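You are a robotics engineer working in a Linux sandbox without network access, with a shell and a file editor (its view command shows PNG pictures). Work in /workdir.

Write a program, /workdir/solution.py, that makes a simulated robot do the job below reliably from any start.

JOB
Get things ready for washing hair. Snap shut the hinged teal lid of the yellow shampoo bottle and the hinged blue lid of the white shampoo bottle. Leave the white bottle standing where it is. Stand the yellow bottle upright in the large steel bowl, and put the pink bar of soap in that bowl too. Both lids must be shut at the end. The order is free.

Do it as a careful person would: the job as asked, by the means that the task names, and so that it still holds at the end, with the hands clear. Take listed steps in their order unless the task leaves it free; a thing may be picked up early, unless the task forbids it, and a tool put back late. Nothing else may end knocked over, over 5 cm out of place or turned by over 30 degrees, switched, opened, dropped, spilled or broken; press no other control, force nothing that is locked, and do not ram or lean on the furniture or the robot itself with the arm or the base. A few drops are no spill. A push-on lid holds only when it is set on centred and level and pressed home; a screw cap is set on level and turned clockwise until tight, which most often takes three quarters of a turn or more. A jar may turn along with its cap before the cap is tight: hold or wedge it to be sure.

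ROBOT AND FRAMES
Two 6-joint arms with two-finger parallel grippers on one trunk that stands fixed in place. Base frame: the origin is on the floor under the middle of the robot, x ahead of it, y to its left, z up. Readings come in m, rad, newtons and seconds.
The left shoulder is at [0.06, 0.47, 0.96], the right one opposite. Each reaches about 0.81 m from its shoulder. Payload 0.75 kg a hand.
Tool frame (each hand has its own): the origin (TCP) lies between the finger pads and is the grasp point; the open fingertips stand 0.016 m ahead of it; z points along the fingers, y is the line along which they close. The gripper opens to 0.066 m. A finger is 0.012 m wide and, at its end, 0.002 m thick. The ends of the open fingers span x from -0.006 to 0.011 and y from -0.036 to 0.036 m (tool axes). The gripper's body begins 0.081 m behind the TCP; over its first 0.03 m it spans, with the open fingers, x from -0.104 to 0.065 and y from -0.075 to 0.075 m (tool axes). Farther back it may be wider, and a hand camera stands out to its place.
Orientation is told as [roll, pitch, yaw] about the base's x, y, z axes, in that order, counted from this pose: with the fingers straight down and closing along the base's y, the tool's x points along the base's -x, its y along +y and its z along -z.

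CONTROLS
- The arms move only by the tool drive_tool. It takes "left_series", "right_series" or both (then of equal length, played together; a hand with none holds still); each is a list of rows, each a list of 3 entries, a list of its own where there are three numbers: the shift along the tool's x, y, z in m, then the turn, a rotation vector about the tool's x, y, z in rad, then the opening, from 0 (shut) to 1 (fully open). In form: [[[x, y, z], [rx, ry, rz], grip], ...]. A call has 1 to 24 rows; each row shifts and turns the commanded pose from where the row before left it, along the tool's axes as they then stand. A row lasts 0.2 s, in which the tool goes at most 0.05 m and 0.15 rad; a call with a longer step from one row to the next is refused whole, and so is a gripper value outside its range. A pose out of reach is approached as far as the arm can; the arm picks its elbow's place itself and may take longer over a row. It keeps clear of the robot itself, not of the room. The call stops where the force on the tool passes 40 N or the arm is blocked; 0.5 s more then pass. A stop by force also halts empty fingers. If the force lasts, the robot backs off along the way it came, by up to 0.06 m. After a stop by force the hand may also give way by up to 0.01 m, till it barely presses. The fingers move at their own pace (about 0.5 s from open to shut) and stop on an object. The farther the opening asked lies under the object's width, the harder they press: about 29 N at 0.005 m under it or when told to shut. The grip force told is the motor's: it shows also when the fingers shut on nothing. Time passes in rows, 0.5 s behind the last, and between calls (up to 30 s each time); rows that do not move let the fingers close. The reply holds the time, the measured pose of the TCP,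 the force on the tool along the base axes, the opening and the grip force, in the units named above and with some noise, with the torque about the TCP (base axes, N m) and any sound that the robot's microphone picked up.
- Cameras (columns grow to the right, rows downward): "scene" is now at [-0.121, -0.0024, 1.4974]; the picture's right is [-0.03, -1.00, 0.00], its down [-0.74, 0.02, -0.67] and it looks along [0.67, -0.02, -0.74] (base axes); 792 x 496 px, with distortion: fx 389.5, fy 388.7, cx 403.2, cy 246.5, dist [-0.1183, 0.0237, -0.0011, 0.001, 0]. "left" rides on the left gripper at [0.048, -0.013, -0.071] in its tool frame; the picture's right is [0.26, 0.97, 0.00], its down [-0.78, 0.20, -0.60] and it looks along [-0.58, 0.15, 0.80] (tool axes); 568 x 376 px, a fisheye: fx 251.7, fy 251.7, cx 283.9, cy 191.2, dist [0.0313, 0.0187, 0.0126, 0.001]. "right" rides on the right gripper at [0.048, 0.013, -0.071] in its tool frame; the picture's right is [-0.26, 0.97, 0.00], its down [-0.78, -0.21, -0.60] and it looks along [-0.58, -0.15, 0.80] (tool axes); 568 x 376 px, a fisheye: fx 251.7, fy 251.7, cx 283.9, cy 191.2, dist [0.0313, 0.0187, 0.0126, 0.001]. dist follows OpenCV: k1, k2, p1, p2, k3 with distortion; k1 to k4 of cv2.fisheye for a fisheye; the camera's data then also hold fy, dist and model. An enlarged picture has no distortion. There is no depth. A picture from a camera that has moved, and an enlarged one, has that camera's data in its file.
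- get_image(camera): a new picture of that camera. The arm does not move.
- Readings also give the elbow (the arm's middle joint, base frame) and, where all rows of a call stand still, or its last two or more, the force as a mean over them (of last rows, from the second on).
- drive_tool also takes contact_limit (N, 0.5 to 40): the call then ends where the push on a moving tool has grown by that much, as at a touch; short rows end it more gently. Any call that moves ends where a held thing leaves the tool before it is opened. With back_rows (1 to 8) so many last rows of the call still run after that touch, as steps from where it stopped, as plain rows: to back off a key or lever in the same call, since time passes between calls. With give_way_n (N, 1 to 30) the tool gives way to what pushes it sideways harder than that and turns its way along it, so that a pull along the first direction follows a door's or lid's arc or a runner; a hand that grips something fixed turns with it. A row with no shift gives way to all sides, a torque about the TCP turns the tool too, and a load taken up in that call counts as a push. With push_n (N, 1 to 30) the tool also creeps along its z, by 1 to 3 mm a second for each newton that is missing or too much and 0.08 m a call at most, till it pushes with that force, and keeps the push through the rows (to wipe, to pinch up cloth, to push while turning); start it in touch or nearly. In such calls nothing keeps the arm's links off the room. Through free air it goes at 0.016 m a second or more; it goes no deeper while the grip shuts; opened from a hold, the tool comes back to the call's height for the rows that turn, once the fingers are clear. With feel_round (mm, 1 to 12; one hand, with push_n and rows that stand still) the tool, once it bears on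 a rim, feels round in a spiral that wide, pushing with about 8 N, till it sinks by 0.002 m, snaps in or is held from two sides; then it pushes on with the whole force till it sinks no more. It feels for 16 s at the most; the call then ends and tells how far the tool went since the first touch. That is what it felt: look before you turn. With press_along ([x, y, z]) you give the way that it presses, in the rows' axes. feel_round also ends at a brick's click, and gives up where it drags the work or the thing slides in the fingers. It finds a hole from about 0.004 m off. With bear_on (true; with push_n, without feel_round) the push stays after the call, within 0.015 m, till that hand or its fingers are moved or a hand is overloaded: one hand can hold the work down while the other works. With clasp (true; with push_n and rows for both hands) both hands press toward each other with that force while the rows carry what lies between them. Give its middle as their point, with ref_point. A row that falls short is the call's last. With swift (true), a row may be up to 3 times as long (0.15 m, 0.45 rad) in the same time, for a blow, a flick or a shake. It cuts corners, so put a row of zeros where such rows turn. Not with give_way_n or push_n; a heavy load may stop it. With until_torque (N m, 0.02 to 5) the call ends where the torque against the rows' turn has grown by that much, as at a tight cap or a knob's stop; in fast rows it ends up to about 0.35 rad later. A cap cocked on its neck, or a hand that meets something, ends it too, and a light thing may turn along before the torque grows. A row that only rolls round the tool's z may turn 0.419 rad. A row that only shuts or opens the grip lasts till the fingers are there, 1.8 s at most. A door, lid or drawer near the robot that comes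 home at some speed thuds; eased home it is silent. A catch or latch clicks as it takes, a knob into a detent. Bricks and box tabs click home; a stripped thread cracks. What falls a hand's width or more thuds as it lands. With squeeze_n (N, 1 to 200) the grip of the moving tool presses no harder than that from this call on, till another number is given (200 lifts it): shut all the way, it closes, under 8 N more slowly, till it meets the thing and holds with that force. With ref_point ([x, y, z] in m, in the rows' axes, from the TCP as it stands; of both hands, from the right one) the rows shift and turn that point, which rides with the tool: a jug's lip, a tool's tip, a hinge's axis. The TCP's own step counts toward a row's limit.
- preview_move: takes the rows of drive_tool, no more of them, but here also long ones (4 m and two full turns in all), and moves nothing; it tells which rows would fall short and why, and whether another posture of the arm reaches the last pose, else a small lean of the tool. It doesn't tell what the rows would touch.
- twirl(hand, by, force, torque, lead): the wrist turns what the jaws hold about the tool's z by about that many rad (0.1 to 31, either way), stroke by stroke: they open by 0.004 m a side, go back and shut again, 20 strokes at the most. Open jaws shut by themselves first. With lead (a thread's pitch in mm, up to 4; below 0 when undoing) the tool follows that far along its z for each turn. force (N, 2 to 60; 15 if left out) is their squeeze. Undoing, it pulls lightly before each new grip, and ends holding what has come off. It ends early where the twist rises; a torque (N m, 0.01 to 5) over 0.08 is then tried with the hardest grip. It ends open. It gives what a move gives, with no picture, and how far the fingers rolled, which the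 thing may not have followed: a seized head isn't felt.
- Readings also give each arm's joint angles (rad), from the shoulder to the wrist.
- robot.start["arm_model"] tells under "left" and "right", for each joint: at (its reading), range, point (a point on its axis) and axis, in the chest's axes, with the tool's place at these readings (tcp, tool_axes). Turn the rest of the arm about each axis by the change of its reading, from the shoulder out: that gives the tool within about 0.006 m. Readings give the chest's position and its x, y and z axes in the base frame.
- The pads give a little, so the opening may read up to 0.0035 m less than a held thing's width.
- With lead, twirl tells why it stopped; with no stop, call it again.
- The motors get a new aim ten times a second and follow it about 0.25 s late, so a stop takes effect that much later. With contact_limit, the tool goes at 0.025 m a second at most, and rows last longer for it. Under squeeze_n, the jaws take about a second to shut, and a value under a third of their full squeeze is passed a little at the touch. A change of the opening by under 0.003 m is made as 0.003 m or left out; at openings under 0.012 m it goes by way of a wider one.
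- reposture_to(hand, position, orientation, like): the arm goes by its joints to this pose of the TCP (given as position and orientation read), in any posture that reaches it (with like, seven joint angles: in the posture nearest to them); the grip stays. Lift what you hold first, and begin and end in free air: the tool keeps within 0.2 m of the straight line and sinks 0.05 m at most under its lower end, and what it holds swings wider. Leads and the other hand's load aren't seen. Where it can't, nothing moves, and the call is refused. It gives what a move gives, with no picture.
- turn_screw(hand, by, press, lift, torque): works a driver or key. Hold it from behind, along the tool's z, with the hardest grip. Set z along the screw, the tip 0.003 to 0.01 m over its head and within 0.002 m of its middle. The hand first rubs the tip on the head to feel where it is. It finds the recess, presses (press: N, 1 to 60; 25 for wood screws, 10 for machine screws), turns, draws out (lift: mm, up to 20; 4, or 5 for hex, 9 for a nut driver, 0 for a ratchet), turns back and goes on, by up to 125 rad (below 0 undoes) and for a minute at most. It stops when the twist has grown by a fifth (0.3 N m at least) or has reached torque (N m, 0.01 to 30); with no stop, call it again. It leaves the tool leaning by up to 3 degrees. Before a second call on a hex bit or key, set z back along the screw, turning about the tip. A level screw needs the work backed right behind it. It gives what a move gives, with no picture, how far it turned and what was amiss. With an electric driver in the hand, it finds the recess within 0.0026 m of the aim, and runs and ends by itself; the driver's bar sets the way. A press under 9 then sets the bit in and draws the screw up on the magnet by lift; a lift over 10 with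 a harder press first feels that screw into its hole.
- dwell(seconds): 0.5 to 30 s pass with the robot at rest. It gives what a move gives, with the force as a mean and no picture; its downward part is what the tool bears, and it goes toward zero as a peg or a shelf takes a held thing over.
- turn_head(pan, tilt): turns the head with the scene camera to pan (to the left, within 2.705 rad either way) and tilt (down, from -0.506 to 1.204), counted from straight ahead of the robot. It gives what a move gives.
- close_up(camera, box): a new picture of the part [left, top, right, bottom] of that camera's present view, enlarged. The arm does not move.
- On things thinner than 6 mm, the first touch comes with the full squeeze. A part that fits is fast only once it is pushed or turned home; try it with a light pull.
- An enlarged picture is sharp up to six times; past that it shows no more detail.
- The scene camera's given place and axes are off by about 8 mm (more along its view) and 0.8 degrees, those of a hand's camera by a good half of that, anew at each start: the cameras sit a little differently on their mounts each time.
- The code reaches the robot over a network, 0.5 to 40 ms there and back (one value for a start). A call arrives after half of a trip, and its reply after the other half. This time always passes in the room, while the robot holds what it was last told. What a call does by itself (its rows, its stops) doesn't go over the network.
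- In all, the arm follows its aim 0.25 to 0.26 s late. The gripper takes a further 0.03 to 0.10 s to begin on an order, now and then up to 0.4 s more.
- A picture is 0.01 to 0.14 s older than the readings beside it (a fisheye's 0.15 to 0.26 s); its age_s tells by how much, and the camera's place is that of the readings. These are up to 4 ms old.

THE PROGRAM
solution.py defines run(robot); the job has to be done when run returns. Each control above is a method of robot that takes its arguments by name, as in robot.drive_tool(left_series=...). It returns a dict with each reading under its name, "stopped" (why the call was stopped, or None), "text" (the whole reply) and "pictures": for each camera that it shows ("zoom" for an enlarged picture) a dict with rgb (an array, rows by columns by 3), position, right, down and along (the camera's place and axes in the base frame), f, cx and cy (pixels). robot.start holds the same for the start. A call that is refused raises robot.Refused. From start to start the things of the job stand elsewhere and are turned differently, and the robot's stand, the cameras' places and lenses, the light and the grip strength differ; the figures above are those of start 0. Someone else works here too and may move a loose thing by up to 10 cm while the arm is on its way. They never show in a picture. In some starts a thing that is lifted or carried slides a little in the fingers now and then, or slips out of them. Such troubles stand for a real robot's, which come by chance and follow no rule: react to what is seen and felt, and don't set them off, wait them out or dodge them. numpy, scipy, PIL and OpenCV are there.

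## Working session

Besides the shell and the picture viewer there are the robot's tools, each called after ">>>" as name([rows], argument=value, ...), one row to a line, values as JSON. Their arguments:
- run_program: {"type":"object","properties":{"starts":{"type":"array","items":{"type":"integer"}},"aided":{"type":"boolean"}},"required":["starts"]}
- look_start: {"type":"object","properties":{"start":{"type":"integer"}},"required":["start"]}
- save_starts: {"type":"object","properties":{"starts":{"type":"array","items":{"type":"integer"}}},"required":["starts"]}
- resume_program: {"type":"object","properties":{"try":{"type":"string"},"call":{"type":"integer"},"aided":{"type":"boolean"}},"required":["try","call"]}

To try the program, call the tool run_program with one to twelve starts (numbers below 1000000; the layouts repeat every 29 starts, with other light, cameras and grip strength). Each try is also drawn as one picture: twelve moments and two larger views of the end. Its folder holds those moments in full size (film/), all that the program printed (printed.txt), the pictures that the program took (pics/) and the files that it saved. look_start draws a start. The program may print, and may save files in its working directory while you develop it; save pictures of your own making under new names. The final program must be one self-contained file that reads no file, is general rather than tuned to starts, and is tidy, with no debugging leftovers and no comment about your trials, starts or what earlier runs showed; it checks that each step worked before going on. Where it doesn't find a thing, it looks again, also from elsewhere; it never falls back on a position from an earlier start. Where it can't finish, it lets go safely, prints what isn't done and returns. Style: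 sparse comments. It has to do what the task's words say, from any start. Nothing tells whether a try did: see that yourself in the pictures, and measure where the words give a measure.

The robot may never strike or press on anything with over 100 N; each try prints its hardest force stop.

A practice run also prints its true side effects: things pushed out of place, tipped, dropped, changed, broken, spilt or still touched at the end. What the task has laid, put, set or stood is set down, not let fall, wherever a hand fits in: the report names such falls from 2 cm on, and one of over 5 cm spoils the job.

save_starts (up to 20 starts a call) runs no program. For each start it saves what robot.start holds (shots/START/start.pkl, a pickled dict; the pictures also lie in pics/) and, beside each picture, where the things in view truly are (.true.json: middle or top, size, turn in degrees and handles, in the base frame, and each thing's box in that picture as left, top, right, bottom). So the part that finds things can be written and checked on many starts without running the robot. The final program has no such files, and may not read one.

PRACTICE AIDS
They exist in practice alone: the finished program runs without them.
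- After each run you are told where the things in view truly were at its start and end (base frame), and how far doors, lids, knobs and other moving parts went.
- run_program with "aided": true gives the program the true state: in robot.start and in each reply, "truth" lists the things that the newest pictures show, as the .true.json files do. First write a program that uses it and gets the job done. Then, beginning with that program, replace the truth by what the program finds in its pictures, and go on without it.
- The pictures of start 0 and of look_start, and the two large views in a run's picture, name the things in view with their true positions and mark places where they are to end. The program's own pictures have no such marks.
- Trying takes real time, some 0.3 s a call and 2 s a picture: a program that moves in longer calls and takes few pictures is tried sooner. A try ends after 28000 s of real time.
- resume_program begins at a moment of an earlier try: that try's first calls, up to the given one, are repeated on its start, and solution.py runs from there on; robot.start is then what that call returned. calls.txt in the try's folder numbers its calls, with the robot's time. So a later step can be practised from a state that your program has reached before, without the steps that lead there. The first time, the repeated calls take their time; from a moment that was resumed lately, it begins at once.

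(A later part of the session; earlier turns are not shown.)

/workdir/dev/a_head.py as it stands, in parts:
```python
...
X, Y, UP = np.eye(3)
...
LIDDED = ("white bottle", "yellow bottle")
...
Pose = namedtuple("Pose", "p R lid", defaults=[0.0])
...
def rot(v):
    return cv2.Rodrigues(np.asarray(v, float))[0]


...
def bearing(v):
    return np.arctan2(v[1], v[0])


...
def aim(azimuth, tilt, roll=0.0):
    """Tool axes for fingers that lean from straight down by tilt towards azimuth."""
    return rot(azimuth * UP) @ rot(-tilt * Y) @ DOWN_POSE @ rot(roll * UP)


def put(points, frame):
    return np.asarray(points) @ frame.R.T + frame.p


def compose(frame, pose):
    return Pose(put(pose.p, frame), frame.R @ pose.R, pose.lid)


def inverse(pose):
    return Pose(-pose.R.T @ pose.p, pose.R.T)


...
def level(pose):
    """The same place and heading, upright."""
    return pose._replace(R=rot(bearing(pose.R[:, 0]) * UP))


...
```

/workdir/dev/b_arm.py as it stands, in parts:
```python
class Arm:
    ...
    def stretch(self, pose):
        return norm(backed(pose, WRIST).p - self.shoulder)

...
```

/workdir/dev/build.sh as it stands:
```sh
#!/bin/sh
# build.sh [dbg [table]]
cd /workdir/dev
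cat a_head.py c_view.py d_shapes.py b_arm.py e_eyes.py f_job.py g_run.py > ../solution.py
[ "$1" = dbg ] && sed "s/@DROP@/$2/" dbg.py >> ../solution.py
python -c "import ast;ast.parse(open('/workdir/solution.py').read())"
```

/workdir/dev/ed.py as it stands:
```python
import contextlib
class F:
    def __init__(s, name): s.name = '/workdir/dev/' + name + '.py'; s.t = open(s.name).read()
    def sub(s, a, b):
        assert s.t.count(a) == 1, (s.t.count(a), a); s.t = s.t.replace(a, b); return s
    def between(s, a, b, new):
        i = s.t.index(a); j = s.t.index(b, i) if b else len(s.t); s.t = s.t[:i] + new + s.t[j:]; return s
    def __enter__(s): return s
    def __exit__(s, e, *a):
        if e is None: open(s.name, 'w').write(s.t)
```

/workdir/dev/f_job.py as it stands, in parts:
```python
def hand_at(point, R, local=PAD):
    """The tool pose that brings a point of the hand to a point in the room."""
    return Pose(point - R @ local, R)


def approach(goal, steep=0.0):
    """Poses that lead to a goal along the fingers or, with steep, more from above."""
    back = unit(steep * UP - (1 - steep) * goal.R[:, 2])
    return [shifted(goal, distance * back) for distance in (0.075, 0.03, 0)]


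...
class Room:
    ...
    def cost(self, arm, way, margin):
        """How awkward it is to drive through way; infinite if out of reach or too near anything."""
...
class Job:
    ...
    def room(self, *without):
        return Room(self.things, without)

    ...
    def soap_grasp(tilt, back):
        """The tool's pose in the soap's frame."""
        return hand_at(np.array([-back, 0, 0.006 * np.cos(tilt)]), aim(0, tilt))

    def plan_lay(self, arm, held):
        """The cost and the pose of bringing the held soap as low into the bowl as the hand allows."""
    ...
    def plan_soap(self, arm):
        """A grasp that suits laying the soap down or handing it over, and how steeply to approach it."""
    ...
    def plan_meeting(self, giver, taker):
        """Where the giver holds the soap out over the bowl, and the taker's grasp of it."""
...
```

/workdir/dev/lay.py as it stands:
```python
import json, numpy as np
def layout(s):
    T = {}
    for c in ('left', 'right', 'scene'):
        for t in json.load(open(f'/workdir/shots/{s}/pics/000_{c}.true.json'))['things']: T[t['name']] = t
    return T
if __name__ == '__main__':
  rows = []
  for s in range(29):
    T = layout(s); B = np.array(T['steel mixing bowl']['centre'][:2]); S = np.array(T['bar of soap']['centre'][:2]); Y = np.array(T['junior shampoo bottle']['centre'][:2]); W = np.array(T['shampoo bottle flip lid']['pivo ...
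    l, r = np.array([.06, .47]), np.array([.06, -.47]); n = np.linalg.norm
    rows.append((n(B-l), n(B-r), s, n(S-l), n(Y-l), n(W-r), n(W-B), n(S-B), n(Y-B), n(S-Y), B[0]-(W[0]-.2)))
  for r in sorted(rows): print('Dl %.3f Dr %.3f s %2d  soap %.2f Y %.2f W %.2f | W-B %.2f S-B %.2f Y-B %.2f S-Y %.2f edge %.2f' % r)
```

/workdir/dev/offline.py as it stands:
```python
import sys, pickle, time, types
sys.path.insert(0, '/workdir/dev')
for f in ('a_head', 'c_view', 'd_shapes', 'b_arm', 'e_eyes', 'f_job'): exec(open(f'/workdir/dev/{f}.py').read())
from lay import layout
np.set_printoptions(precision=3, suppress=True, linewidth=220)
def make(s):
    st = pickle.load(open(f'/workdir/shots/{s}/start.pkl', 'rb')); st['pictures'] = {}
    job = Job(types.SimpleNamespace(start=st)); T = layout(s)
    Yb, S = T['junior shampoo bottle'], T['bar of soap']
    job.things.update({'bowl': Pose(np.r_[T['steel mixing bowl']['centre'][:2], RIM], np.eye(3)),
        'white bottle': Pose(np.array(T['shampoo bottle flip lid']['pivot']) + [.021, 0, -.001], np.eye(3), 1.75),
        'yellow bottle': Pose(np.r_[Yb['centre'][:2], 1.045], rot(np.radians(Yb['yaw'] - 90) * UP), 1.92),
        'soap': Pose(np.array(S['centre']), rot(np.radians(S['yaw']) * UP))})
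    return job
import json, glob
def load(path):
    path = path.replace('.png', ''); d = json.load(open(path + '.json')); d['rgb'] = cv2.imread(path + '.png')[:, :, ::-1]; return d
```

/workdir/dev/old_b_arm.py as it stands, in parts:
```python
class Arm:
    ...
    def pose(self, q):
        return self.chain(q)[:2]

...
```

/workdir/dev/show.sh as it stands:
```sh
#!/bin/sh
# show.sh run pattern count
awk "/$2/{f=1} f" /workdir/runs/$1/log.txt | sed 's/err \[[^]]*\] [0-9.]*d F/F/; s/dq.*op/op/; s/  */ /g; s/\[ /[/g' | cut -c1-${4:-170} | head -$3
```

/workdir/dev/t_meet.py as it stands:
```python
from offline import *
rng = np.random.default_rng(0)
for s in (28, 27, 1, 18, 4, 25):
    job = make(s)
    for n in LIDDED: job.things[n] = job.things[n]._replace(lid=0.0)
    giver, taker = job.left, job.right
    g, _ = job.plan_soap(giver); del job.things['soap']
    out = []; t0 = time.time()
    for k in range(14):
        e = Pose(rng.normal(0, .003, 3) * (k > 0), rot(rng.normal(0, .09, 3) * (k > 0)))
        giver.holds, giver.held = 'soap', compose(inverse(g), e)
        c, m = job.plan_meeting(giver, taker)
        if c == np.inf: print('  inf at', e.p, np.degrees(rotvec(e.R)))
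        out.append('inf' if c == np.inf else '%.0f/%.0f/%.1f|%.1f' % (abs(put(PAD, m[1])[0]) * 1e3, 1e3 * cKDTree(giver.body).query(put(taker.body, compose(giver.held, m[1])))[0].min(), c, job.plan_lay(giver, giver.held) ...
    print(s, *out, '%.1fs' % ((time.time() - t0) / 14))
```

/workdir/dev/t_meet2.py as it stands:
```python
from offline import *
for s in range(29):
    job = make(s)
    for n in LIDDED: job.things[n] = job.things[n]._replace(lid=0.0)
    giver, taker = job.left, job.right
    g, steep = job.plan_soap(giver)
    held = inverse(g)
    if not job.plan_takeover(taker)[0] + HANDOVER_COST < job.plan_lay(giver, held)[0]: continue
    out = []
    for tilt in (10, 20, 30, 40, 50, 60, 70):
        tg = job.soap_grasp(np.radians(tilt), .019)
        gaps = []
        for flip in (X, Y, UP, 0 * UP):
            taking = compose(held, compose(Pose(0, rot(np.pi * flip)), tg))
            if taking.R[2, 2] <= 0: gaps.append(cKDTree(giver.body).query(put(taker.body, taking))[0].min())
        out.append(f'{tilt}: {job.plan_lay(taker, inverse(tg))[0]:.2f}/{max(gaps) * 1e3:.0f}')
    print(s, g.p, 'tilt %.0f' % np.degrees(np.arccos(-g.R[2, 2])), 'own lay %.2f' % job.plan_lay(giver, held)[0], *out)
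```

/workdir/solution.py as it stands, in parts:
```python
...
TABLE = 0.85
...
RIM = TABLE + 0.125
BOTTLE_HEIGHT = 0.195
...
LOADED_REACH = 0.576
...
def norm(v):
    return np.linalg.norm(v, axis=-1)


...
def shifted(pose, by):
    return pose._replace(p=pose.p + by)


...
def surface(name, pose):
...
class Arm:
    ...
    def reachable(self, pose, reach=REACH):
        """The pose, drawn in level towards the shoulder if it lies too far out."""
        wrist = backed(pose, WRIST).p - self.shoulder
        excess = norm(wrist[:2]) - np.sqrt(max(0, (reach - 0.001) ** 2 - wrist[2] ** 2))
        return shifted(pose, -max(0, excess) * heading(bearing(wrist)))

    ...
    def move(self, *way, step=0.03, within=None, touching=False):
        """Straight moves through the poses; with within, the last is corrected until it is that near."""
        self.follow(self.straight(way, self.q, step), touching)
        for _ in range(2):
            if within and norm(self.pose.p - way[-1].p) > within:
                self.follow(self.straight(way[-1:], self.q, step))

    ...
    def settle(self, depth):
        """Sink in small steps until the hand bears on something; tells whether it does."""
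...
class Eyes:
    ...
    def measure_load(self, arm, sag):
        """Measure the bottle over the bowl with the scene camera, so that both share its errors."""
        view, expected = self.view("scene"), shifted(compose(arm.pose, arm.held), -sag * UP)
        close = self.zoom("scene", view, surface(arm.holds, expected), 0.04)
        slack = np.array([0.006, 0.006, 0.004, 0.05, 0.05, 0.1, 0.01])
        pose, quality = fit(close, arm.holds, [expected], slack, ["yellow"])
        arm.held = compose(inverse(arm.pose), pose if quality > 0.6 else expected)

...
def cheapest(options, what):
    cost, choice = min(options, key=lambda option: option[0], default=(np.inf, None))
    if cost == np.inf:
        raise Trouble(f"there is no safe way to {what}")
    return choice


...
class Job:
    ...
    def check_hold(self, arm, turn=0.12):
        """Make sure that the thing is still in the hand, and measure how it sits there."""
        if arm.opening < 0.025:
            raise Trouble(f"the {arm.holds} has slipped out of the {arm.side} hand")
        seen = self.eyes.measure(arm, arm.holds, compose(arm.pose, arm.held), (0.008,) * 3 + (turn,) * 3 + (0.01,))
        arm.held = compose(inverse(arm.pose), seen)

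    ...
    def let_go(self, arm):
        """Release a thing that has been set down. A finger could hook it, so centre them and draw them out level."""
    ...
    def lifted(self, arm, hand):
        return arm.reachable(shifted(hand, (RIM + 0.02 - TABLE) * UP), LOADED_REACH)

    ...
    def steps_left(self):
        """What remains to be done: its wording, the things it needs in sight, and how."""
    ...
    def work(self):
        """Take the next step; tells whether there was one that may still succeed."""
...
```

```bash
cd /workdir/dev; cat > t_meet3.py <<'EOF'
from offline import *
job = make(28)
for n in LIDDED: job.things[n] = job.things[n]._replace(lid=0.0)
giver, taker = job.left, job.right
g, _ = job.plan_soap(giver); del job.things['soap']
for e in (Pose(np.zeros(3), np.eye(3)), Pose(np.array([-.002, 0, .002]), rot(np.radians([7.7, -6.5, 7.8]))), Pose(np.array([.001, -.001, -.004]), rot(np.radians([7.7, 5.7, -5])))):
  held = compose(inverse(g), e); giver.holds, giver.held = 'soap', held
  print('meeting', job.plan_meeting(giver, taker)[0])
  for tilt in (0, 10, 20):
    for back in (.019, .023, .027):
        tg = job.soap_grasp(np.radians(tilt), back); best = None
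        for flip in (X, Y, UP, 0 * UP):
            taking = compose(held, compose(Pose(0, rot(np.pi * flip)), tg))
            if taking.R[2, 2] > 0: continue
            d, i = cKDTree(giver.body).query(put(taker.body, taking)); k = d.argmin()
            if best is None or d[k] > best[0]: best = (d[k], giver.body[i[k]], taker.body[k], taking)
        taking = best[3]; room = job.room(); ok = 0
        for x, azimuth, roll in product((0.52, 0.48, 0.44), np.radians(np.arange(50, 111, 10)), (-1, 1)):
            give = hand_at(np.array([x, 0, 1.14]), aim(-giver.sign * azimuth, np.pi / 2, roll * np.pi / 2), giver.held.p)
            ok += room.cost(giver, approach(give), 0.02) + room.cost(taker, approach(compose(give, taking)), 0.02) < np.inf
        print(tilt, back, 'gap %.0f' % (best[0] * 1e3), best[1], best[2], 'meetings', ok)
EOF
python t_meet3.py
```

```text
meeting 0.6974260735162383
0 0.019 gap 10 [ 0.02  -0.033 -0.025] [-0.002  0.033  0.016] meetings 21
0 0.023 gap 13 [ 0.02  -0.033 -0.025] [-0.002  0.033  0.016] meetings 21
0 0.027 gap 16 [ 0.02  -0.033 -0.025] [-0.002  0.033  0.016] meetings 21
10 0.019 gap 10 [ 0.02  -0.033 -0.025] [-0.002  0.033  0.016] meetings 19
10 0.023 gap 12 [ 0.02  -0.033 -0.025] [-0.002  0.033  0.016] meetings 19
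10 0.027 gap 14 [ 0.02   0.033 -0.025] [-0.002 -0.033  0.016] meetings 19
20 0.019 gap 9 [ 0.017 -0.033 -0.014] [-0.002  0.033  0.016] meetings 18
20 0.023 gap 11 [ 0.02  -0.033 -0.025] [-0.002  0.033  0.016] meetings 18
20 0.027 gap 14 [ 0.02  -0.033 -0.025] [-0.002  0.033  0.016] meetings 18
meeting inf
0 0.019 gap 2 [ 0.02  -0.033 -0.025] [-0.002  0.033  0.016] meetings 18
0 0.023 gap 2 [-0.005 -0.033  0.006] [ 0.003 -0.038  0.006] meetings 18
0 0.027 gap 6 [ 0.02  -0.033 -0.025] [-0.002  0.033  0.016] meetings 18
10 0.019 gap 2 [0.011 0.033 0.006] [0.003 0.033 0.006] meetings 18
10 0.023 gap 2 [-0.005 -0.033  0.006] [ 0.003 -0.038  0.006] meetings 18
10 0.027 gap 3 [ 0.02  -0.033 -0.025] [-0.002  0.033  0.016] meetings 18
20 0.019 gap 2 [ 0.02  -0.033 -0.025] [0.008 0.033 0.016] meetings 18
20 0.023 gap 2 [-0.005 -0.033  0.006] [ 0.003 -0.038  0.006] meetings 17
20 0.027 gap 2 [ 0.02  -0.033 -0.025] [-0.002  0.033  0.016] meetings 18
meeting 0.2770789203962127
0 0.019 gap 14 [ 0.02  -0.033 -0.025] [-0.002  0.035  0.016] meetings 18
0 0.023 gap 18 [ 0.02  -0.033 -0.025] [-0.002  0.035  0.016] meetings 18
0 0.027 gap 21 [ 0.023 -0.033 -0.035] [-0.002  0.035  0.016] meetings 18
10 0.019 gap 13 [ 0.02  -0.033 -0.025] [-0.002  0.035  0.016] meetings 18
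10 0.023 gap 16 [ 0.02  -0.033 -0.025] [-0.002  0.035  0.016] meetings 18
10 0.027 gap 20 [ 0.02  -0.033 -0.025] [-0.002  0.035  0.016] meetings 18
20 0.019 gap 12 [ 0.02  -0.033 -0.025] [-0.002  0.035  0.016] meetings 18
20 0.023 gap 15 [ 0.02  -0.033 -0.025] [-0.002  0.035  0.016] meetings 18
20 0.027 gap 18 [ 0.02  -0.033 -0.025] [-0.002  0.035  0.016] meetings 18
```

```bash
cd /workdir/dev; cat > t_meet4.py <<'EOF'
from offline import *
job = make(28)
for n in LIDDED: job.things[n] = job.things[n]._replace(lid=0.0)
print({k: (v.p, np.degrees(bearing(v.R[:, 0])).round()) for k, v in job.things.items()})
arm = job.left
soap, room, options = level(job.things["soap"]), job.room("soap"), []
for tilt, back in product(np.radians(np.arange(-15, 46, 7.5)), (0.019, -0.019, .024, -.024)):
    grasp = job.soap_grasp(tilt, back)
    for turn, steep in product((0, np.pi), (0, 1)):
        choice = compose(Pose(0, rot(turn * UP)), grasp)
        cost = room.cost(arm, approach(compose(soap, choice), steep), 0.006)
        if cost < np.inf: print(np.degrees(tilt).round(), back, turn, steep, round(cost, 2), 'stretch %.3f' % arm.stretch(compose(soap, choice)))
EOF
python t_meet4.py; grep -c "" ../runs/034_start173/log.txt; grep -n "< plan_soap\|fit.* soap\|> put_back\|grip 0.0" ../runs/034_start173/log.txt | cut -c1-200 | tail -14; ls -d ../runs/*start28 ../runs/*start115 ../runs/*start144
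```

```text
{'bowl': (array([ 0.555, -0.069,  0.975]), np.float64(0.0)), 'white bottle': (array([ 0.58 , -0.29 ,  1.045]), np.float64(0.0)), 'yellow bottle': (array([0.611, 0.288, 1.045]), np.float64(-20.0)), 'soap': (array([0.565, 0.174, 0.865]), np.float64(-141.0))}
-15.0 -0.019 0 0 1.43 stretch 0.573
15.0 0.024 3.141592653589793 0 1.43 stretch 0.574
22.0 -0.019 3.141592653589793 0 1.07 stretch 0.577
22.0 -0.024 3.141592653589793 0 1.14 stretch 0.578
30.0 -0.019 3.141592653589793 0 1.04 stretch 0.569
30.0 -0.019 3.141592653589793 1 0.58 stretch 0.569
30.0 -0.024 3.141592653589793 0 0.85 stretch 0.570
30.0 -0.024 3.141592653589793 1 0.49 stretch 0.570
38.0 -0.019 3.141592653589793 1 0.88 stretch 0.562
38.0 -0.024 3.141592653589793 1 0.71 stretch 0.563
45.0 -0.019 3.141592653589793 1 1.0 stretch 0.557
45.0 -0.024 3.141592653589793 1 0.89 stretch 0.558
369
263:  fit57 soap q=0.79 p [0.576 0.172 0.866] yaw 38 up [ 6.6 -7.8] lid 0 moved [0.2 0.3 6.7] | err [-1.2  0.4  1.5] -1.2d lid 0 0.0s
270:  fit60 soap q=1.00 p [0.574 0.172 0.869] yaw 40 up [-0.4 -0.3] lid 0 moved [-2.  -0.4  2.6] | err [-3.2  0.1  4. ] 1.5d lid 0 0.0s
274:< plan_soap 0.9s (Pose(p=([0.021, 0. , 0.006]), R=([[-0.707, 0. , 0.707], [ 0. , 1. , 0. ], [-0.707, 0. , -0.707]]), lid=0.0), 1)
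276:  fit61 soap q=1.00 p [0.573 0.173 0.869] yaw 35 up [-0.4 -5.1] lid 0 moved [-0.9  1.2 -0.1] | err [-4.1  1.3  3.9] -4.3d lid 0 0.0s
279:  fit62 soap q=0.99 p [0.575 0.174 0.868] yaw 36 up [ 5.7 -6.2] lid 0 moved [ 2.3  0.5 -0.9] | err [-1.8  1.8  3.1] -2.8d lid 0 0.0s
282:  #196 grip 0.0 0.0519 32.6 s[0.577, 0.172, 0.865] y-140 t0
284:  fit63 soap q=0.92 p [0.576 0.173 0.936] yaw 35 up [  8.3 -12.5] lid 0 moved [ 2.1 -1.9 -2.5] | err [ 0.3 -0.8  1.1] -4.5d lid 0 0.0s
299:> put_back
313:  fit68 soap q=0.82 p [0.582 0.167 0.866] yaw 34 up [  7.3 -10.1] lid 0 moved [ 0.7 -2.8  4.8] | err [ 0.2 -1.1  0.9] -5.1d lid 0 0.0s
321:  fit71 soap q=0.99 p [0.581 0.168 0.869] yaw 40 up [-0.4 -0.6] lid 0 moved [-1.2  1.3  2.7] | err [-1.1  0.1  3.6] 1.4d lid 0 0.0s
325:< plan_soap TROUBLE there is no safe way to take the soap
330:  fit74 soap q=0.98 p [0.579 0.168 0.87 ] yaw 40 up [ 0.1 -0.6] lid 0 moved [-2.3 -0.6  1.4] | err [-3.4 -0.5  5. ] 1.0d lid 0 0.0s
342:  #238 grip 0.0 0.0393 32.9 y[0.61, 0.287, 0.947] y69 t0
368:  fit85 soap q=1.00 p [0.578 0.167 0.871] yaw 40 up [ 0.5 -1.4] lid 0 moved [-0.7 -0.1  1.2] | err [-4.  -0.6  6.2] 0.9d lid 0 0.0s
../runs/020_start28
../runs/021_start28
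../runs/025_start115
../runs/029_start144
```

```bash
cd /workdir/dev; cat > /tmp/e.py <<'EOF'
from ed import F
with F('f_job') as f:
    f.sub('''        for tilt, back in product(np.radians(np.arange(-15, 46, 7.5)), (0, 0.019, -0.019)):
            grasp = self.soap_grasp(tilt, back)
            lay_cost = min(self.plan_lay(arm, inverse(grasp))[0], handed if back else np.inf)
''', '''        for tilt, end in product(np.radians(np.arange(-15, 46, 7.5)), (0, 1, -1)):
            # Fingers that lean over the soap's free end have to leave more of it to the other hand.
            overhang = max(0, -end * tilt)
            grasp = self.soap_grasp(tilt, end * (0.019 + 0.01 * overhang))
            lay_cost = min(self.plan_lay(arm, inverse(grasp))[0], handed if end else np.inf)
''')
    f.sub("cost += lay_cost + 10 * abs(back) + 0.2 * (back * tilt < 0) + 0.1 * steep", "cost += lay_cost + 0.19 * abs(end) + overhang + 0.1 * steep")
EOF
PYTHONPATH=. python /tmp/e.py; python t_meet2.py; python t_meet.py 2>&1 | head -3; ./show.sh 034_start164 "> right_bottle" 75 200 | grep -v "survey\|take_stock\|fit.*white\|fit.*soap"
```

```text
1 [-0.016  0.     0.007] tilt 23 own lay 3.23 10: 0.00/18 20: 0.02/18 30: 0.12/16 40: 0.32/14 50: 0.56/13 60: 0.75/12 70: 0.96/12
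4 [-0.022  0.     0.006] tilt 8 own lay 4.52 10: 0.00/20 20: 0.02/18 30: 0.12/16 40: 0.32/15 50: 0.56/14 60: 0.75/13 70: 0.96/13
5 [-0.016  0.     0.006] tilt 0 own lay inf 10: 0.00/19 20: 0.02/17 30: 0.12/15 40: 0.32/14 50: 0.56/14 60: 0.75/14 70: 0.96/13
13 [0.022 0.    0.006] tilt 0 own lay 4.14 10: 0.00/19 20: 0.02/17 30: 0.12/15 40: 0.32/14 50: 0.56/14 60: 0.75/14 70: 0.96/13
18 [0.022 0.    0.006] tilt 0 own lay 4.14 10: 2.86/19 20: 2.68/17 30: 2.53/15 40: 2.38/14 50: 2.07/14 60: 1.84/14 70: 1.66/13
21 [-0.016  0.     0.006] tilt 8 own lay inf 10: 0.54/20 20: 0.20/18 30: 0.12/16 40: 0.32/15 50: 0.56/14 60: 0.75/13 70: 0.96/13
22 [-0.016  0.     0.006] tilt 0 own lay inf 10: 0.00/19 20: 0.02/17 30: 0.12/15 40: 0.32/14 50: 0.56/14 60: 0.75/14 70: 0.96/13
25 [ 0.016 -0.     0.006] tilt 0 own lay 3.04 10: 0.14/19 20: 0.02/17 30: 0.12/15 40: 0.32/14 50: 0.56/14 60: 0.75/14 70: 0.96/13
27 [-0.003  0.     0.007] tilt 23 own lay 1.10 10: 0.00/4 20: 0.02/5 30: 0.12/4 40: 0.32/4 50: 0.56/5 60: 0.75/4 70: 0.96/1
28 [-0.027  0.     0.007] tilt 30 own lay inf 10: 0.10/12 20: 0.02/12 30: 0.12/12 40: 0.32/12 50: 0.56/11 60: 0.75/10 70: 0.96/2
28 19/12/0.3|inf 19/13/0.2|inf 23/10/0.7|inf 23/12/0.8|inf 19/13/0.2|inf 19/10/0.7|inf 27/7/1.8|inf 19/13/0.3|inf 19/14/0.2|inf 27/12/1.0|inf 27/13/0.8|inf 19/11/0.3|inf 23/11/0.7|inf 19/9/0.7|inf 2.6s
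  inf at [ 0.002 -0.002  0.004] [3.744 4.351 6.007]
  inf at [0.002 0.003 0.   ] [-7.357 -0.696 -3.968]
> right_bottle
> plan_righting
< plan_righting 0.2s (<<run_path>.Arm object at 0x7fed60becd70>, (-0.5235987755982988), (-0.7853981633974483), 0)
 #128 l t=166.3 to [0.542 0.223 1.076] F [-24. 8. -10.] q [0.77 0.49 1.62 1.96] op 0.0659 
 fit45 yellow bottle q=0.99 p [0.547 0.183 1.028] yaw -92 up [-0.9 38.3] lid 5 moved [4.3 -2.4 12.5] | err [1.6 -7.2 -2.5] 1.0d lid -0.0 0.0s
 #130 l t=167.9 to [0.547 0.198 1.05 ] F [7. -1. 8.] q [0.82 0.48 1.53 1.97] op 0.0659 
 fit46 yellow bottle q=1.00 p [0.547 0.185 1.028] yaw -93 up [-1. 38.1] lid 4 moved [0.3 2.5 -1. ] | err [1.9 -4.7 -3.5] 0.6d lid -0.0 0.0s
 #132 l t=169.3 to [0.547 0.185 1.023] F [1. 1. 5.] q [0.89 0.48 1.45 1.94] op 0.0659 
> grasp yellow bottle
 #133 grip 0.0 0.0396 31.0 
 #134 l t=174.4 to [0.511 0.077 1.077] F [0. -0. -12.] q [0.83 0.67 1.31 2.08] op 0.0398 s[0.527, 0.008, 0.877] y172 t42 y[0.518, 0.059, 0.971] y175 t6
 fit47 yellow bottle q=0.73 p [0.512 0.068 1.077] yaw -104 up [2.1 -21.4] lid 5 moved [-0.3 -5.1 2.3] | err [3.2 4.1 8.1] -8.5d lid -0.0 0.0s
 fit48 yellow bottle q=0.69 p [0.513 0.052 1.079] yaw -81 up [9.9 -6.4] lid 5 moved [1. -16. 2.] | err [4.2 -11.9 10.1] 14.5d lid -0.0 0.0s
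 #138 l t=176.0 to [0.515 0.074 1.066] F [24. -12. 4.] q [1.1 0.8 1.06 1.8 ] op 0.0398 y[0.534, 0.054, 0.975] y173 t16
 fit49 yellow bottle q=0.65 p [0.514 0.067 1.077] yaw -73 up [-1.7 -26.3] lid 5 moved [-0.2 11.9 -4.9] | err [5.5 1.2 7.1] 23.1d lid -0.0 0.1s
 fit50 yellow bottle q=0.27 p [0.502 0.044 1.067] yaw -85 up [-3.6 -14.2] lid 5 moved [-12.2 -22.9 -9.7] | err [-6.7 -21.6 -2.7] 11.5d lid -0.0 0.0s
 #142 l t=178.2 to [0.515 0.072 1.065] F [2. -2. 4.] q [1.43 1.56 0.95 1.19] op 0.0398 s[0.526, 0.008, 0.877] y171 t45 y[0.52, 0.053, 0.969] y174 t10
 #143 l t=181.2 to [0.515 0.073 1.178] F [-0. -0. -13.] q [1.15 1.33 1. 1.62] op 0.0396 s[0.526, 0.008, 0.877] y171 t44 y[0.524, 0.053, 1.077] y176 t9
> stand_bottle
< stand_bottle TROUBLE there is no safe way to stand the yellow bottle in the bowl
> stand_bottle
< stand_bottle TROUBLE there is no safe way to stand the yellow bottle in the bowl
> stand_bottle
< stand_bottle TROUBLE there is no safe way to stand the yellow bottle in the bowl
> stand_bottle
< stand_bottle TROUBLE there is no safe way to stand the yellow bottle in the bowl
> stand_bottle
< stand_bottle TROUBLE there is no safe way to stand the yellow bottle in the bowl
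> put_back
 #168 l t=187.9 to [0.437 0.119 1.202] F [-20. 12. -20.] q [0.85 0.65 1.51 2.23] op 0.0396 y[0.44, 0.15, 1.121] y172 t31
 #169 l t=191.7 to [0.52 0.072 1.072] F [-26. 14. -13.] q [0.76 0.68 1.32 2.08] op 0.0396 s[0.516, 0.065, 0.869] y122 t11 y[0.523, 0.092, 0.985] y171 t27 b[0.53, 0.053, 0.912] y175 t0
 #170 nudge [520.3 66. 1071.8] [-9. 5. -2.] y[0.524, 0.091, 0.984] y171 t27
 #171 nudge [521.6 65.4 1067.9] [13. -8. 7.] y[0.526, 0.091, 0.98] y171 t27 b[0.529, 0.054, 0.913] y175 t1
 #172 nudge [521.9 65.4 1062.8] [14. -8. 6.] s[0.516, 0.066, 0.871] y122 t13 y[0.526, 0.091, 0.975] y171 t27 b[0.529, 0.057, 0.915] y176 t4
 #173 nudge [522.3 65.3 1057.6] [15. -9. 6.] s[0.516, 0.067, 0.872] y122 t15 y[0.526, 0.091, 0.969] y171 t27 b[0.528, 0.061, 0.917] y176 t7
 #174 nudge [522.4 65.2 1054.3] [15. -9. 6.] s[0.515, 0.068, 0.874] y122 t17 y[0.526, 0.091, 0.966] y171 t27 b[0.527, 0.063, 0.919] y176 t10
 #175 nudge [522.4 64.3 1047.6] [25. -13. 10.] s[0.515, 0.07, 0.876] y123 t22 y[0.525, 0.09, 0.959] y171 t27 b[0.527, 0.07, 0.922] y176 t15
 #176 nudge [522.5 63.9 1046.1] [23. -14. 8.] s[0.515, 0.071, 0.878] y124 t24 y[0.525, 0.09, 0.958] y171 t27 b[0.527, 0.073, 0.923] y176 t17
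 #177 nudge [522.7 63.7 1044.8] [23. -13. 10.] s[0.515, 0.072, 0.879] y125 t25 y[0.525, 0.09, 0.957] y171 t28 b[0.527, 0.075, 0.925] y177 t19
 #178 nudge [521.6 63.9 1042.8] [21. -12. 9.] s[0.514, 0.074, 0.883] y130 t30 y[0.525, 0.091, 0.955] y170 t28 b[0.527, 0.081, 0.927] y177 t23
 #179 nudge [521.4 63.6 1042.1] [22. -14. 12.] s[0.514, 0.074, 0.884] y132 t32 b[0.527, 0.083, 0.928] y177 t25
 #180 nudge [520.8 63.6 1038.3] [18. -11. 11.] s[0.515, 0.079, 0.89] y146 t42 y[0.524, 0.092, 0.952] y170 t29 b[0.528, 0.094, 0.932] y177 t33
 #181 nudge [521. 63.2 1038.2] [19. -11. 12.] s[0.515, 0.078, 0.889] y146 t41 b[0.528, 0.094, 0.931] y177 t32
 #182 nudge [520.5 61.7 1037.7] [21. -14. 13.] y[0.524, 0.091, 0.952] y170 t30
> let_go
```

```bash
cd /workdir/dev; cat > /tmp/e.py <<'EOF'
from ed import F
with F('e_eyes') as f:
    f.sub('def measure_load(self, arm, sag):', 'def measure_load(self, arm, sag, turn=0.05):')
    f.sub('slack = np.array([0.006, 0.006, 0.004, 0.05, 0.05, 0.1, 0.01])', 'slack = np.array([0.006, 0.006, 0.004, turn, turn, 0.1, 0.01])')
with F('f_job') as f:
    f.sub('def check_hold(self, arm, turn=0.12):', 'def check_hold(self, arm):')
    f.sub('(0.008,) * 3 + (turn,) * 3 + (0.01,))', '(0.008,) * 3 + (0.12,) * 3 + (0.01,))')
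    f.between('        arm.move(*way[1:], arm.reachable(shifted(way[-1], 0.02 * UP), LOADED_REACH), step=0.012)', '    # The whole job', '''        inside = "bowl" in self.things and norm((way[-1].p - self.things["bowl"].p)[:2]) < 0.13
        rise = RIM + 0.02 - TABLE if inside else 0.02
        arm.move(*way[1:], arm.reachable(shifted(way[-1], rise * UP), LOADED_REACH), step=0.012)
        self.check_hold(arm)
        for _ in range(2):
            self.eyes.measure_load(arm, 0, 0.3)
            arm.move(arm.reachable(compose(level(compose(arm.pose, arm.held)), inverse(arm.held))), step=0.01)
        if not inside:
            arm.settle(0.05)
            self.let_go(arm)

''')
EOF
PYTHONPATH=. python /tmp/e.py
cat > x_right.py <<'EOF'
def _run(robot):
    st = pickle.load(open('/workdir/shots/19/start.pkl', 'rb'))
    for k in ('arm_model', 'chest position'): robot.start.setdefault(k, st[k])
    robot.start.setdefault('pictures', {})
    job = Job(robot); job.eyes.snapped.update(LIDDED)
    for _ in range(12):
        try:
            if not job.work(): break
        except Trouble as t: print(t)
    print([w for w, _, _ in job.steps_left()])
EOF
./build.sh dbg; cat x_right.py >> ../solution.py
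```

```text
(no output)
```

>>> resume_program(try="034_start164", call=120, aided=true)

```text
start 164: the program ran to its end; ended at 257 s after 110 calls; force stops 0; side effects: shampoo tipped; picture: runs/039_start164/film.png
truly, at the start (base frame, m): shampoo bottle flip lid middle [0.552, -0.19, 1.066], turned to 100.0 degrees (shut 0.0, open 150.0); junior shampoo bottle flip lid middle [0.501, 0.271, 1.064], turned to 110.0 degrees (shut 0.0, open 150.0); junior shampoo bottle middle [0.529, 0.285, 0.947], turned 116.0 degrees; steel mixing bowl middle [0.536, 0.058, 0.912], turned -177.0 degrees; bar of soap middle [0.433, 0.309, 0.865], turned 114.0 degrees
truly, at the end (base frame, m): shampoo bottle flip lid middle [0.58, -0.19, 1.05], turned to -0.0 degrees (shut 0.0, open 150.0); junior shampoo bottle flip lid middle [0.513, 0.143, 0.97], turned to -0.0 degrees (shut 0.0, open 150.0); junior shampoo bottle middle [0.536, 0.052, 0.929], turned -168.0 degrees; steel mixing bowl middle [0.537, 0.042, 0.912], turned -174.0 degrees; bar of soap middle [0.522, 0.047, 0.869], turned 121.0 degrees
truly, parts that move: shampoo bottle flip lid turns from 0 (shut) to 150 (open) degrees: 100 at the start, -0 to 100 on the way, -0 at the end; junior shampoo bottle flip lid turns from 0 (shut) to 150 (open) degrees: 110 at the start, -0 to 110 on the way, -0 at the end; left table drawer slides from 0 (shut) to 320 (open) mm: 0 at the start, 0 to 0 on the way, 0 at the end; right bulb wall of the blue bottle slides from 0 (shut) to 4 (open) mm: -0 at the start, -0 to -0 on the way, -0 at the end; left bulb wall of the blue bottle slides from 0 (shut) to 4 (open) mm: -0 at the start, -0 to -0 on the way, -0 at the end
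the left arm cannot reach there
there is no safe way to stand the yellow bottle in the bowl
there is no safe way to stand the yellow bottle in the bowl
there is no safe way to stand the yellow bottle in the bowl
there is no safe way to stand the yellow bottle in the bowl
there is no safe way to stand the yellow bottle up
there is no safe way to stand the yellow bottle up
there is no safe way to stand the yellow bottle up
there is no safe way to stand the yellow bottle up
['stand the yellow bottle in the bowl']
```

```bash
cd /workdir/dev; ./show.sh 039_start164 "> right_bottle" 70 200 | grep -v "survey\|take_stock\|fit.*white\|fit.*soap\|nudge" | head -42
```

```text
> right_bottle
> plan_righting
< plan_righting 0.2s (<<run_path>.Arm object at 0x7fda958a3a10>, (-0.5235987755982988), (-1.0471975511965976), 0)
 #8 l t=167.3 to [0.542 0.217 1.076] F [-20. 7. -7.] q [0.79 0.48 1.6 1.97] op 0.0659 
 fit6 yellow bottle q=0.96 p [0.546 0.183 1.028] yaw -90 up [-1. 38.1] lid 4 moved [3. 4. 12.4] | err [1.2 -6.9 -3. ] 3.8d lid -0.0 0.0s
 #10 l t=169.0 to [0.546 0.198 1.049] F [5. -1. 7.] q [0.84 0.49 1.52 1.96] op 0.0659 w[0.58, -0.19, 0.947] y90 t0
 fit7 yellow bottle q=0.95 p [0.546 0.186 1.028] yaw -89 up [-1.1 37.6] lid 4 moved [-0.7 3.2 0.1] | err [0.5 -3.7 -3. ] 4.5d lid -0.0 0.0s
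 #12 l t=170.4 to [0.546 0.186 1.024] F [1. 1. 5.] q [0.91 0.49 1.44 1.94] op 0.0659 
> grasp yellow bottle
 #13 grip 0.0 0.0396 30.8 s[0.516, 0.027, 0.871] y148 t17 y[0.548, 0.125, 0.942] y177 t38
 #15 l t=178.4 to [0.48 0.091 1.2 ] F [0. 0. -12.] q [0.83 0.89 1.34 2.1 ] op 0.0396 s[0.516, 0.044, 0.869] y119 t11 y[0.488, 0.066, 1.095] y173 t7
 fit8 yellow bottle q=0.75 p [0.482 0.085 1.202] yaw -88 up [3.1 5.2] lid 4 moved [-0.7 -4.8 3.3] | err [1.9 7.8 8.1] 9.1d lid -0.0 0.0s
 fit9 yellow bottle q=0.91 p [0.477 0.074 1.195] yaw -95 up [-2.4 7.1] lid 4 moved [-5.2 -11. -7.4] | err [-3.3 -3.2 0.6] 2.0d lid -0.0 0.0s
 #19 l t=180.0 to [0.471 0.098 1.194] F [-23. 13. -20.] q [0.71 0.78 1.47 2.24] op 0.0396 y[0.473, 0.083, 1.097] y173 t2
 fit10 yellow bottle q=0.97 p [0.465 0.078 1.194] yaw -95 up [-1.7 -0.2] lid 4 moved [1.2 -1.1 -1.1] | err [-4.1 -4.9 -0.8] 2.4d lid -0.0 0.0s
 #22 l t=181.3 to [0.469 0.097 1.195] F [-23. 11. -19.] q [0.69 0.79 1.5 2.26] op 0.0396 y[0.47, 0.084, 1.099] y174 t1
> stand_bottle
 #30 l t=199.1 to [0.546 0.102 1.19 ] F [22. -17. 9.] q [0.84 -0.15 1.01 -2.85] op 0.0396 y[0.599, 0.063, 1.121] y-124 t42
 fit13 yellow bottle q=0.77 p [0.545 0.099 1.191] yaw -21 up [-32.2 16.1] lid 4 moved [-14.7 12.4 6.3] | err [9.2 4.4 -15.7] 12.9d lid -0.0 0.1s
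 fit14 yellow bottle q=0.89 p [0.552 0.093 1.191] yaw -38 up [-32.2 18.9] lid 4 moved [6.9 -5.9 -0.3] | err [16.1 -0.5 -16. ] -3.8d lid -0.0 0.0s
 #36 l t=205.0 to [0.457 0.17 1.109] F [-20. 16. -16.] q [0.83 -0.02 1.7 -2.92] op 0.0396 s[0.522, 0.038, 0.869] y118 t11 y[0.459, 0.173, 1.022] y-125 t6 b[0.54, 0.048, 0.912] y-179 t0
< stand_bottle TROUBLE the left arm cannot reach there
 #37 l t=207.9 to [0.401 0.215 1.191] F [1. 0. -12.] q [0.86 -0.02 1.87 -2.92] op 0.0396 y[0.401, 0.216, 1.097] y-124 t6
> stand_bottle
< stand_bottle TROUBLE there is no safe way to stand the yellow bottle in the bowl
> stand_bottle
< stand_bottle TROUBLE there is no safe way to stand the yellow bottle in the bowl
> stand_bottle
< stand_bottle TROUBLE there is no safe way to stand the yellow bottle in the bowl
> stand_bottle
< stand_bottle TROUBLE there is no safe way to stand the yellow bottle in the bowl
> put_back
 #60 l t=225.5 to [0.48 0.092 1.2 ] F [-12. 6. -7.] q [0.83 0.89 1.33 2.1 ] op 0.0396 y[0.488, 0.023, 1.122] y175 t40
 #61 l t=229.0 to [0.55 0.057 1.07 ] F [-27. 14. -9.] q [0.78 0.96 1.2 1.9 ] op 0.0396 s[0.522, 0.033, 0.874] y121 t12 y[0.55, 0.003, 0.978] y172 t27 b[0.542, 0.039, 0.917] y-176 t7
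> let_go
```

```bash
cd /workdir/dev; cat > /tmp/e.py <<'EOF'
from ed import F
with F('f_job') as f:
    f.sub('''    def right_bottle(self):
''', '''    def plan_table_spot(self, arm):
        """Where the hand, turned as it is, can stand the bottle on a free part of the table."""
        room, options, load = self.room(), [], compose(arm.pose, arm.held)
        for x, y in product(np.arange(0.4, 0.57, 0.04), np.arange(0.1, 0.45, 0.04)):
            bottle = load._replace(p=np.array([x, arm.sign * y, TABLE + BOTTLE_HEIGHT]))
            hand = compose(bottle, inverse(arm.held))
            if room.tree.query(surface(arm.holds, bottle))[0].min() > 0.04:
                cost = room.cost(arm, [self.lifted(arm, hand), hand], 0.02)
                options.append((cost + 5 * norm(hand.p - arm.pose.p), hand))
        return cheapest(options, "set the yellow bottle down")

    def right_bottle(self):
        """Stand the fallen bottle up on the table."""
''')
    f.sub('''        if not inside:
            arm.settle(0.05)
            self.let_go(arm)
''', '''        if inside:
            arm.taken_at = self.plan_table_spot(arm)
            arm.move(self.lifted(arm, arm.taken_at), shifted(arm.taken_at, 0.02 * UP), step=0.015)
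        arm.settle(0.05)
        self.let_go(arm)
''')
EOF
PYTHONPATH=. python /tmp/e.py; ./build.sh dbg; cat x_right.py >> ../solution.py
```

```text
(no output)
```

>>> resume_program(try="034_start164", call=120, aided=true)

```text
start 164: the program ran to its end; ended at 228 s after 55 calls; force stops 0; side effects: shampoo tipped; shampoo on the floor; shampoo was dropped, not set down; picture: runs/040_start164/film.png
truly, at the start (base frame, m): shampoo bottle flip lid middle [0.552, -0.19, 1.066], turned to 100.0 degrees (shut 0.0, open 150.0); junior shampoo bottle flip lid middle [0.501, 0.271, 1.064], turned to 110.0 degrees (shut 0.0, open 150.0); junior shampoo bottle middle [0.529, 0.285, 0.947], turned 116.0 degrees; steel mixing bowl middle [0.536, 0.058, 0.912], turned -177.0 degrees; bar of soap middle [0.433, 0.309, 0.865], turned 114.0 degrees
truly, at the end (base frame, m): shampoo bottle flip lid middle [0.58, -0.19, 1.05], turned to -0.0 degrees (shut 0.0, open 150.0); junior shampoo bottle flip lid middle [0.217, 0.19, 0.022], turned to 0.0 degrees (shut 0.0, open 150.0); junior shampoo bottle middle [0.314, 0.223, 0.022], turned 109.0 degrees; steel mixing bowl middle [0.534, 0.055, 0.912], turned -178.0 degrees; bar of soap middle [0.503, 0.021, 0.876], turned 137.0 degrees
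truly, parts that move: shampoo bottle flip lid turns from 0 (shut) to 150 (open) degrees: 100 at the start, -0 to 100 on the way, -0 at the end; junior shampoo bottle flip lid turns from 0 (shut) to 150 (open) degrees: 110 at the start, -0 to 110 on the way, 0 at the end; left table drawer slides from 0 (shut) to 320 (open) mm: 0 at the start, 0 to 0 on the way, 0 at the end; right bulb wall of the blue bottle slides from 0 (shut) to 4 (open) mm: -0 at the start, -0 to -0 on the way, -0 at the end; left bulb wall of the blue bottle slides from 0 (shut) to 4 (open) mm: -0 at the start, -0 to -0 on the way, -0 at the end; right table drawer slides from 0 (shut) to 320 (open) mm: 0 at the start, 0 to 0 on the way, 0 at the end
['stand the yellow bottle in the bowl']
```

```bash
cd /workdir/dev; ./show.sh 040_start164 "> right_bottle" 70 200 | grep -v "survey\|take_stock\|fit.*white\|fit.*soap" | head -42
```

```text
> right_bottle
> plan_righting
< plan_righting 0.2s (<<run_path>.Arm object at 0x7f61696a4050>, (-0.5235987755982988), (-1.0471975511965976), 0)
 #8 l t=167.3 to [0.545 0.218 1.075] F [-21. 8. -8.] q [0.76 0.48 1.61 1.97] op 0.0659 
 fit6 yellow bottle q=0.94 p [0.546 0.184 1.028] yaw -90 up [-0.9 37.8] lid 4 moved [-0.2 4.5 13.2] | err [0.5 -5.9 -2.9] 3.9d lid -0.0 0.0s
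 #10 l t=168.7 to [0.545 0.199 1.05 ] F [5. -0. 7.] q [0.83 0.49 1.53 1.96] op 0.0659 w[0.58, -0.19, 0.947] y90 t0
 fit7 yellow bottle q=0.94 p [0.546 0.186 1.028] yaw -87 up [-1.1 37.2] lid 4 moved [0.2 1.6 -0.2] | err [0.7 -4.3 -3.2] 6.7d lid -0.0 0.0s
 #12 l t=170.2 to [0.546 0.186 1.023] F [6. -0. 7.] q [0.91 0.49 1.44 1.95] op 0.0659 
> grasp yellow bottle
 #13 grip 0.0 0.0396 30.7 s[0.516, 0.027, 0.871] y148 t17 y[0.548, 0.125, 0.942] y177 t38
 #15 l t=178.2 to [0.481 0.091 1.199] F [0. -0. -13.] q [0.85 0.89 1.33 2.1 ] op 0.0396 s[0.503, 0.021, 0.876] y137 t38 y[0.487, 0.069, 1.095] y173 t6
 fit8 yellow bottle q=0.72 p [0.482 0.085 1.202] yaw -86 up [3.3 3.8] lid 4 moved [-0.7 -5.6 4.1] | err [1.5 7.2 8.8] 11.6d lid -0.0 0.0s
 fit9 yellow bottle q=0.88 p [0.478 0.074 1.195] yaw -95 up [-2. 5.4] lid 4 moved [-4.7 -10.8 -6.8] | err [-3.2 -3.6 2. ] 2.7d lid -0.0 0.0s
 #19 l t=179.6 to [0.478 0.095 1.193] F [-24. 12. -19.] q [0.7 0.81 1.45 2.21] op 0.0396 y[0.481, 0.079, 1.098] y173 t2
 fit10 yellow bottle q=0.99 p [0.473 0.075 1.194] yaw -96 up [-2.5 0.2] lid 4 moved [0.1 -1.3 -2.5] | err [-4.6 -4.3 -1. ] 1.3d lid -0.0 0.0s
 #22 l t=180.9 to [0.474 0.096 1.194] F [2. -1. 2.] q [0.69 0.82 1.47 2.24] op 0.0396 y[0.474, 0.081, 1.099] y173 t0
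> plan_table_spot
< plan_table_spot 0.3s Pose(p=([0.405, 0.24 , 1.045]), R=([[0.078, -0.997, -0.017], [-0.589, -0.032, -0.807], [0.804, 0.074, -0.59 ]]), lid=0.0)
 #23 l t=186.1 to [0.405 0.24 1.065] F [2. -0. 3.] q [1.81 0.98 1.29 1.55] op 0.0396 y[0.397, 0.232, 0.965] y170 t2
 #24 nudge [404.8 240.9 1061. ] [2. 0. 4.] y[0.397, 0.233, 0.962] y170 t2
 #25 nudge [404.8 240.9 1057.7] [3. -0. 4.] y[0.397, 0.233, 0.959] y170 t2
 #26 nudge [403.8 241.2 1054.2] [2. 0. 4.] y[0.396, 0.233, 0.955] y170 t2
 #27 nudge [403.6 241.2 1050.9] [2. -0. 3.] y[0.395, 0.233, 0.952] y170 t2
 #28 nudge [404.8 240.9 1046.8] [3. 0. 4.] y[0.396, 0.233, 0.948] y170 t2
 #29 nudge [405. 240.1 1046.8] [6. 0. 9.] y[0.396, 0.231, 0.948] y170 t2
 #30 nudge [405.1 239.2 1046.8] [5. 0. 11.] 
> let_go
> release
 #31 grip 1.0 0.0658 0.1 y[0.389, 0.234, 0.947] y170 t3
 fit11 yellow bottle q=0.67 p [0.388 0.235 1.055] yaw -95 up [-4.2 3.4] lid 4 moved [-10.9 14.8 13.5] | err [3.9 0.5 10.9] 5.0d lid -0.0 0.0s
 #33 l t=193.9 to [0.395 0.24 1.042] F [16. -1. 2.] q [1.91 1.02 1.23 1.47] op 0.0658 y[0.383, 0.234, 0.946] y170 t6 ylid 0.0
 !! call 34 None thud [-1.5, -1.0, -8.8] [0.8, 0.0, 0.4]
 #34 l t=196.7 to [0.394 0.298 1.094] F [-2. -1. -9.] q [1.82 0.97 1.45 1.51] op 0.0657 y[0.315, 0.22, 0.023] y109 t90
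 #35 l t=201.4 to [0.25 0.52 1.2 ] F [1. -1. -10.] q [1.5 0.01 2.06 -0.27] op 0.0657 y[0.314, 0.223, 0.022] y109 t90
 #46 l t=211.2 to [0.3 0.3 1.15] F [-9. 8. -9.] q [1.47 -0.01 1.86 0.62] op 0.0657 
 #48 l t=214.3 to [0.47 0.33 1.15] F [-18. 4. -12.] q [0.98 0.16 1.8 -0.79] op 0.0657 
 #50 l t=217.7 to [0.25 0.52 1.2 ] F [10. 1. 10.] q [1.5 -0. 2.07 -0.26] op 0.0657 
 #51 r t=221.8 to [0.3 -0.3 1.15] F [-8. -6. -8.] q [1.45 -0.01 1.86 0.63] op 0.0657 
 #53 r t=225.1 to [0.47 -0.33 1.15] F [-20. -4. -14.] q [0.98 0.16 1.8 -0.8 ] op 0.0657 
 #55 r t=228.5 to [0.25 -0.52 1.2 ] F [12. -2. 12.] q [1.5 0. 2.06 -0.27] op 0.0657 
```

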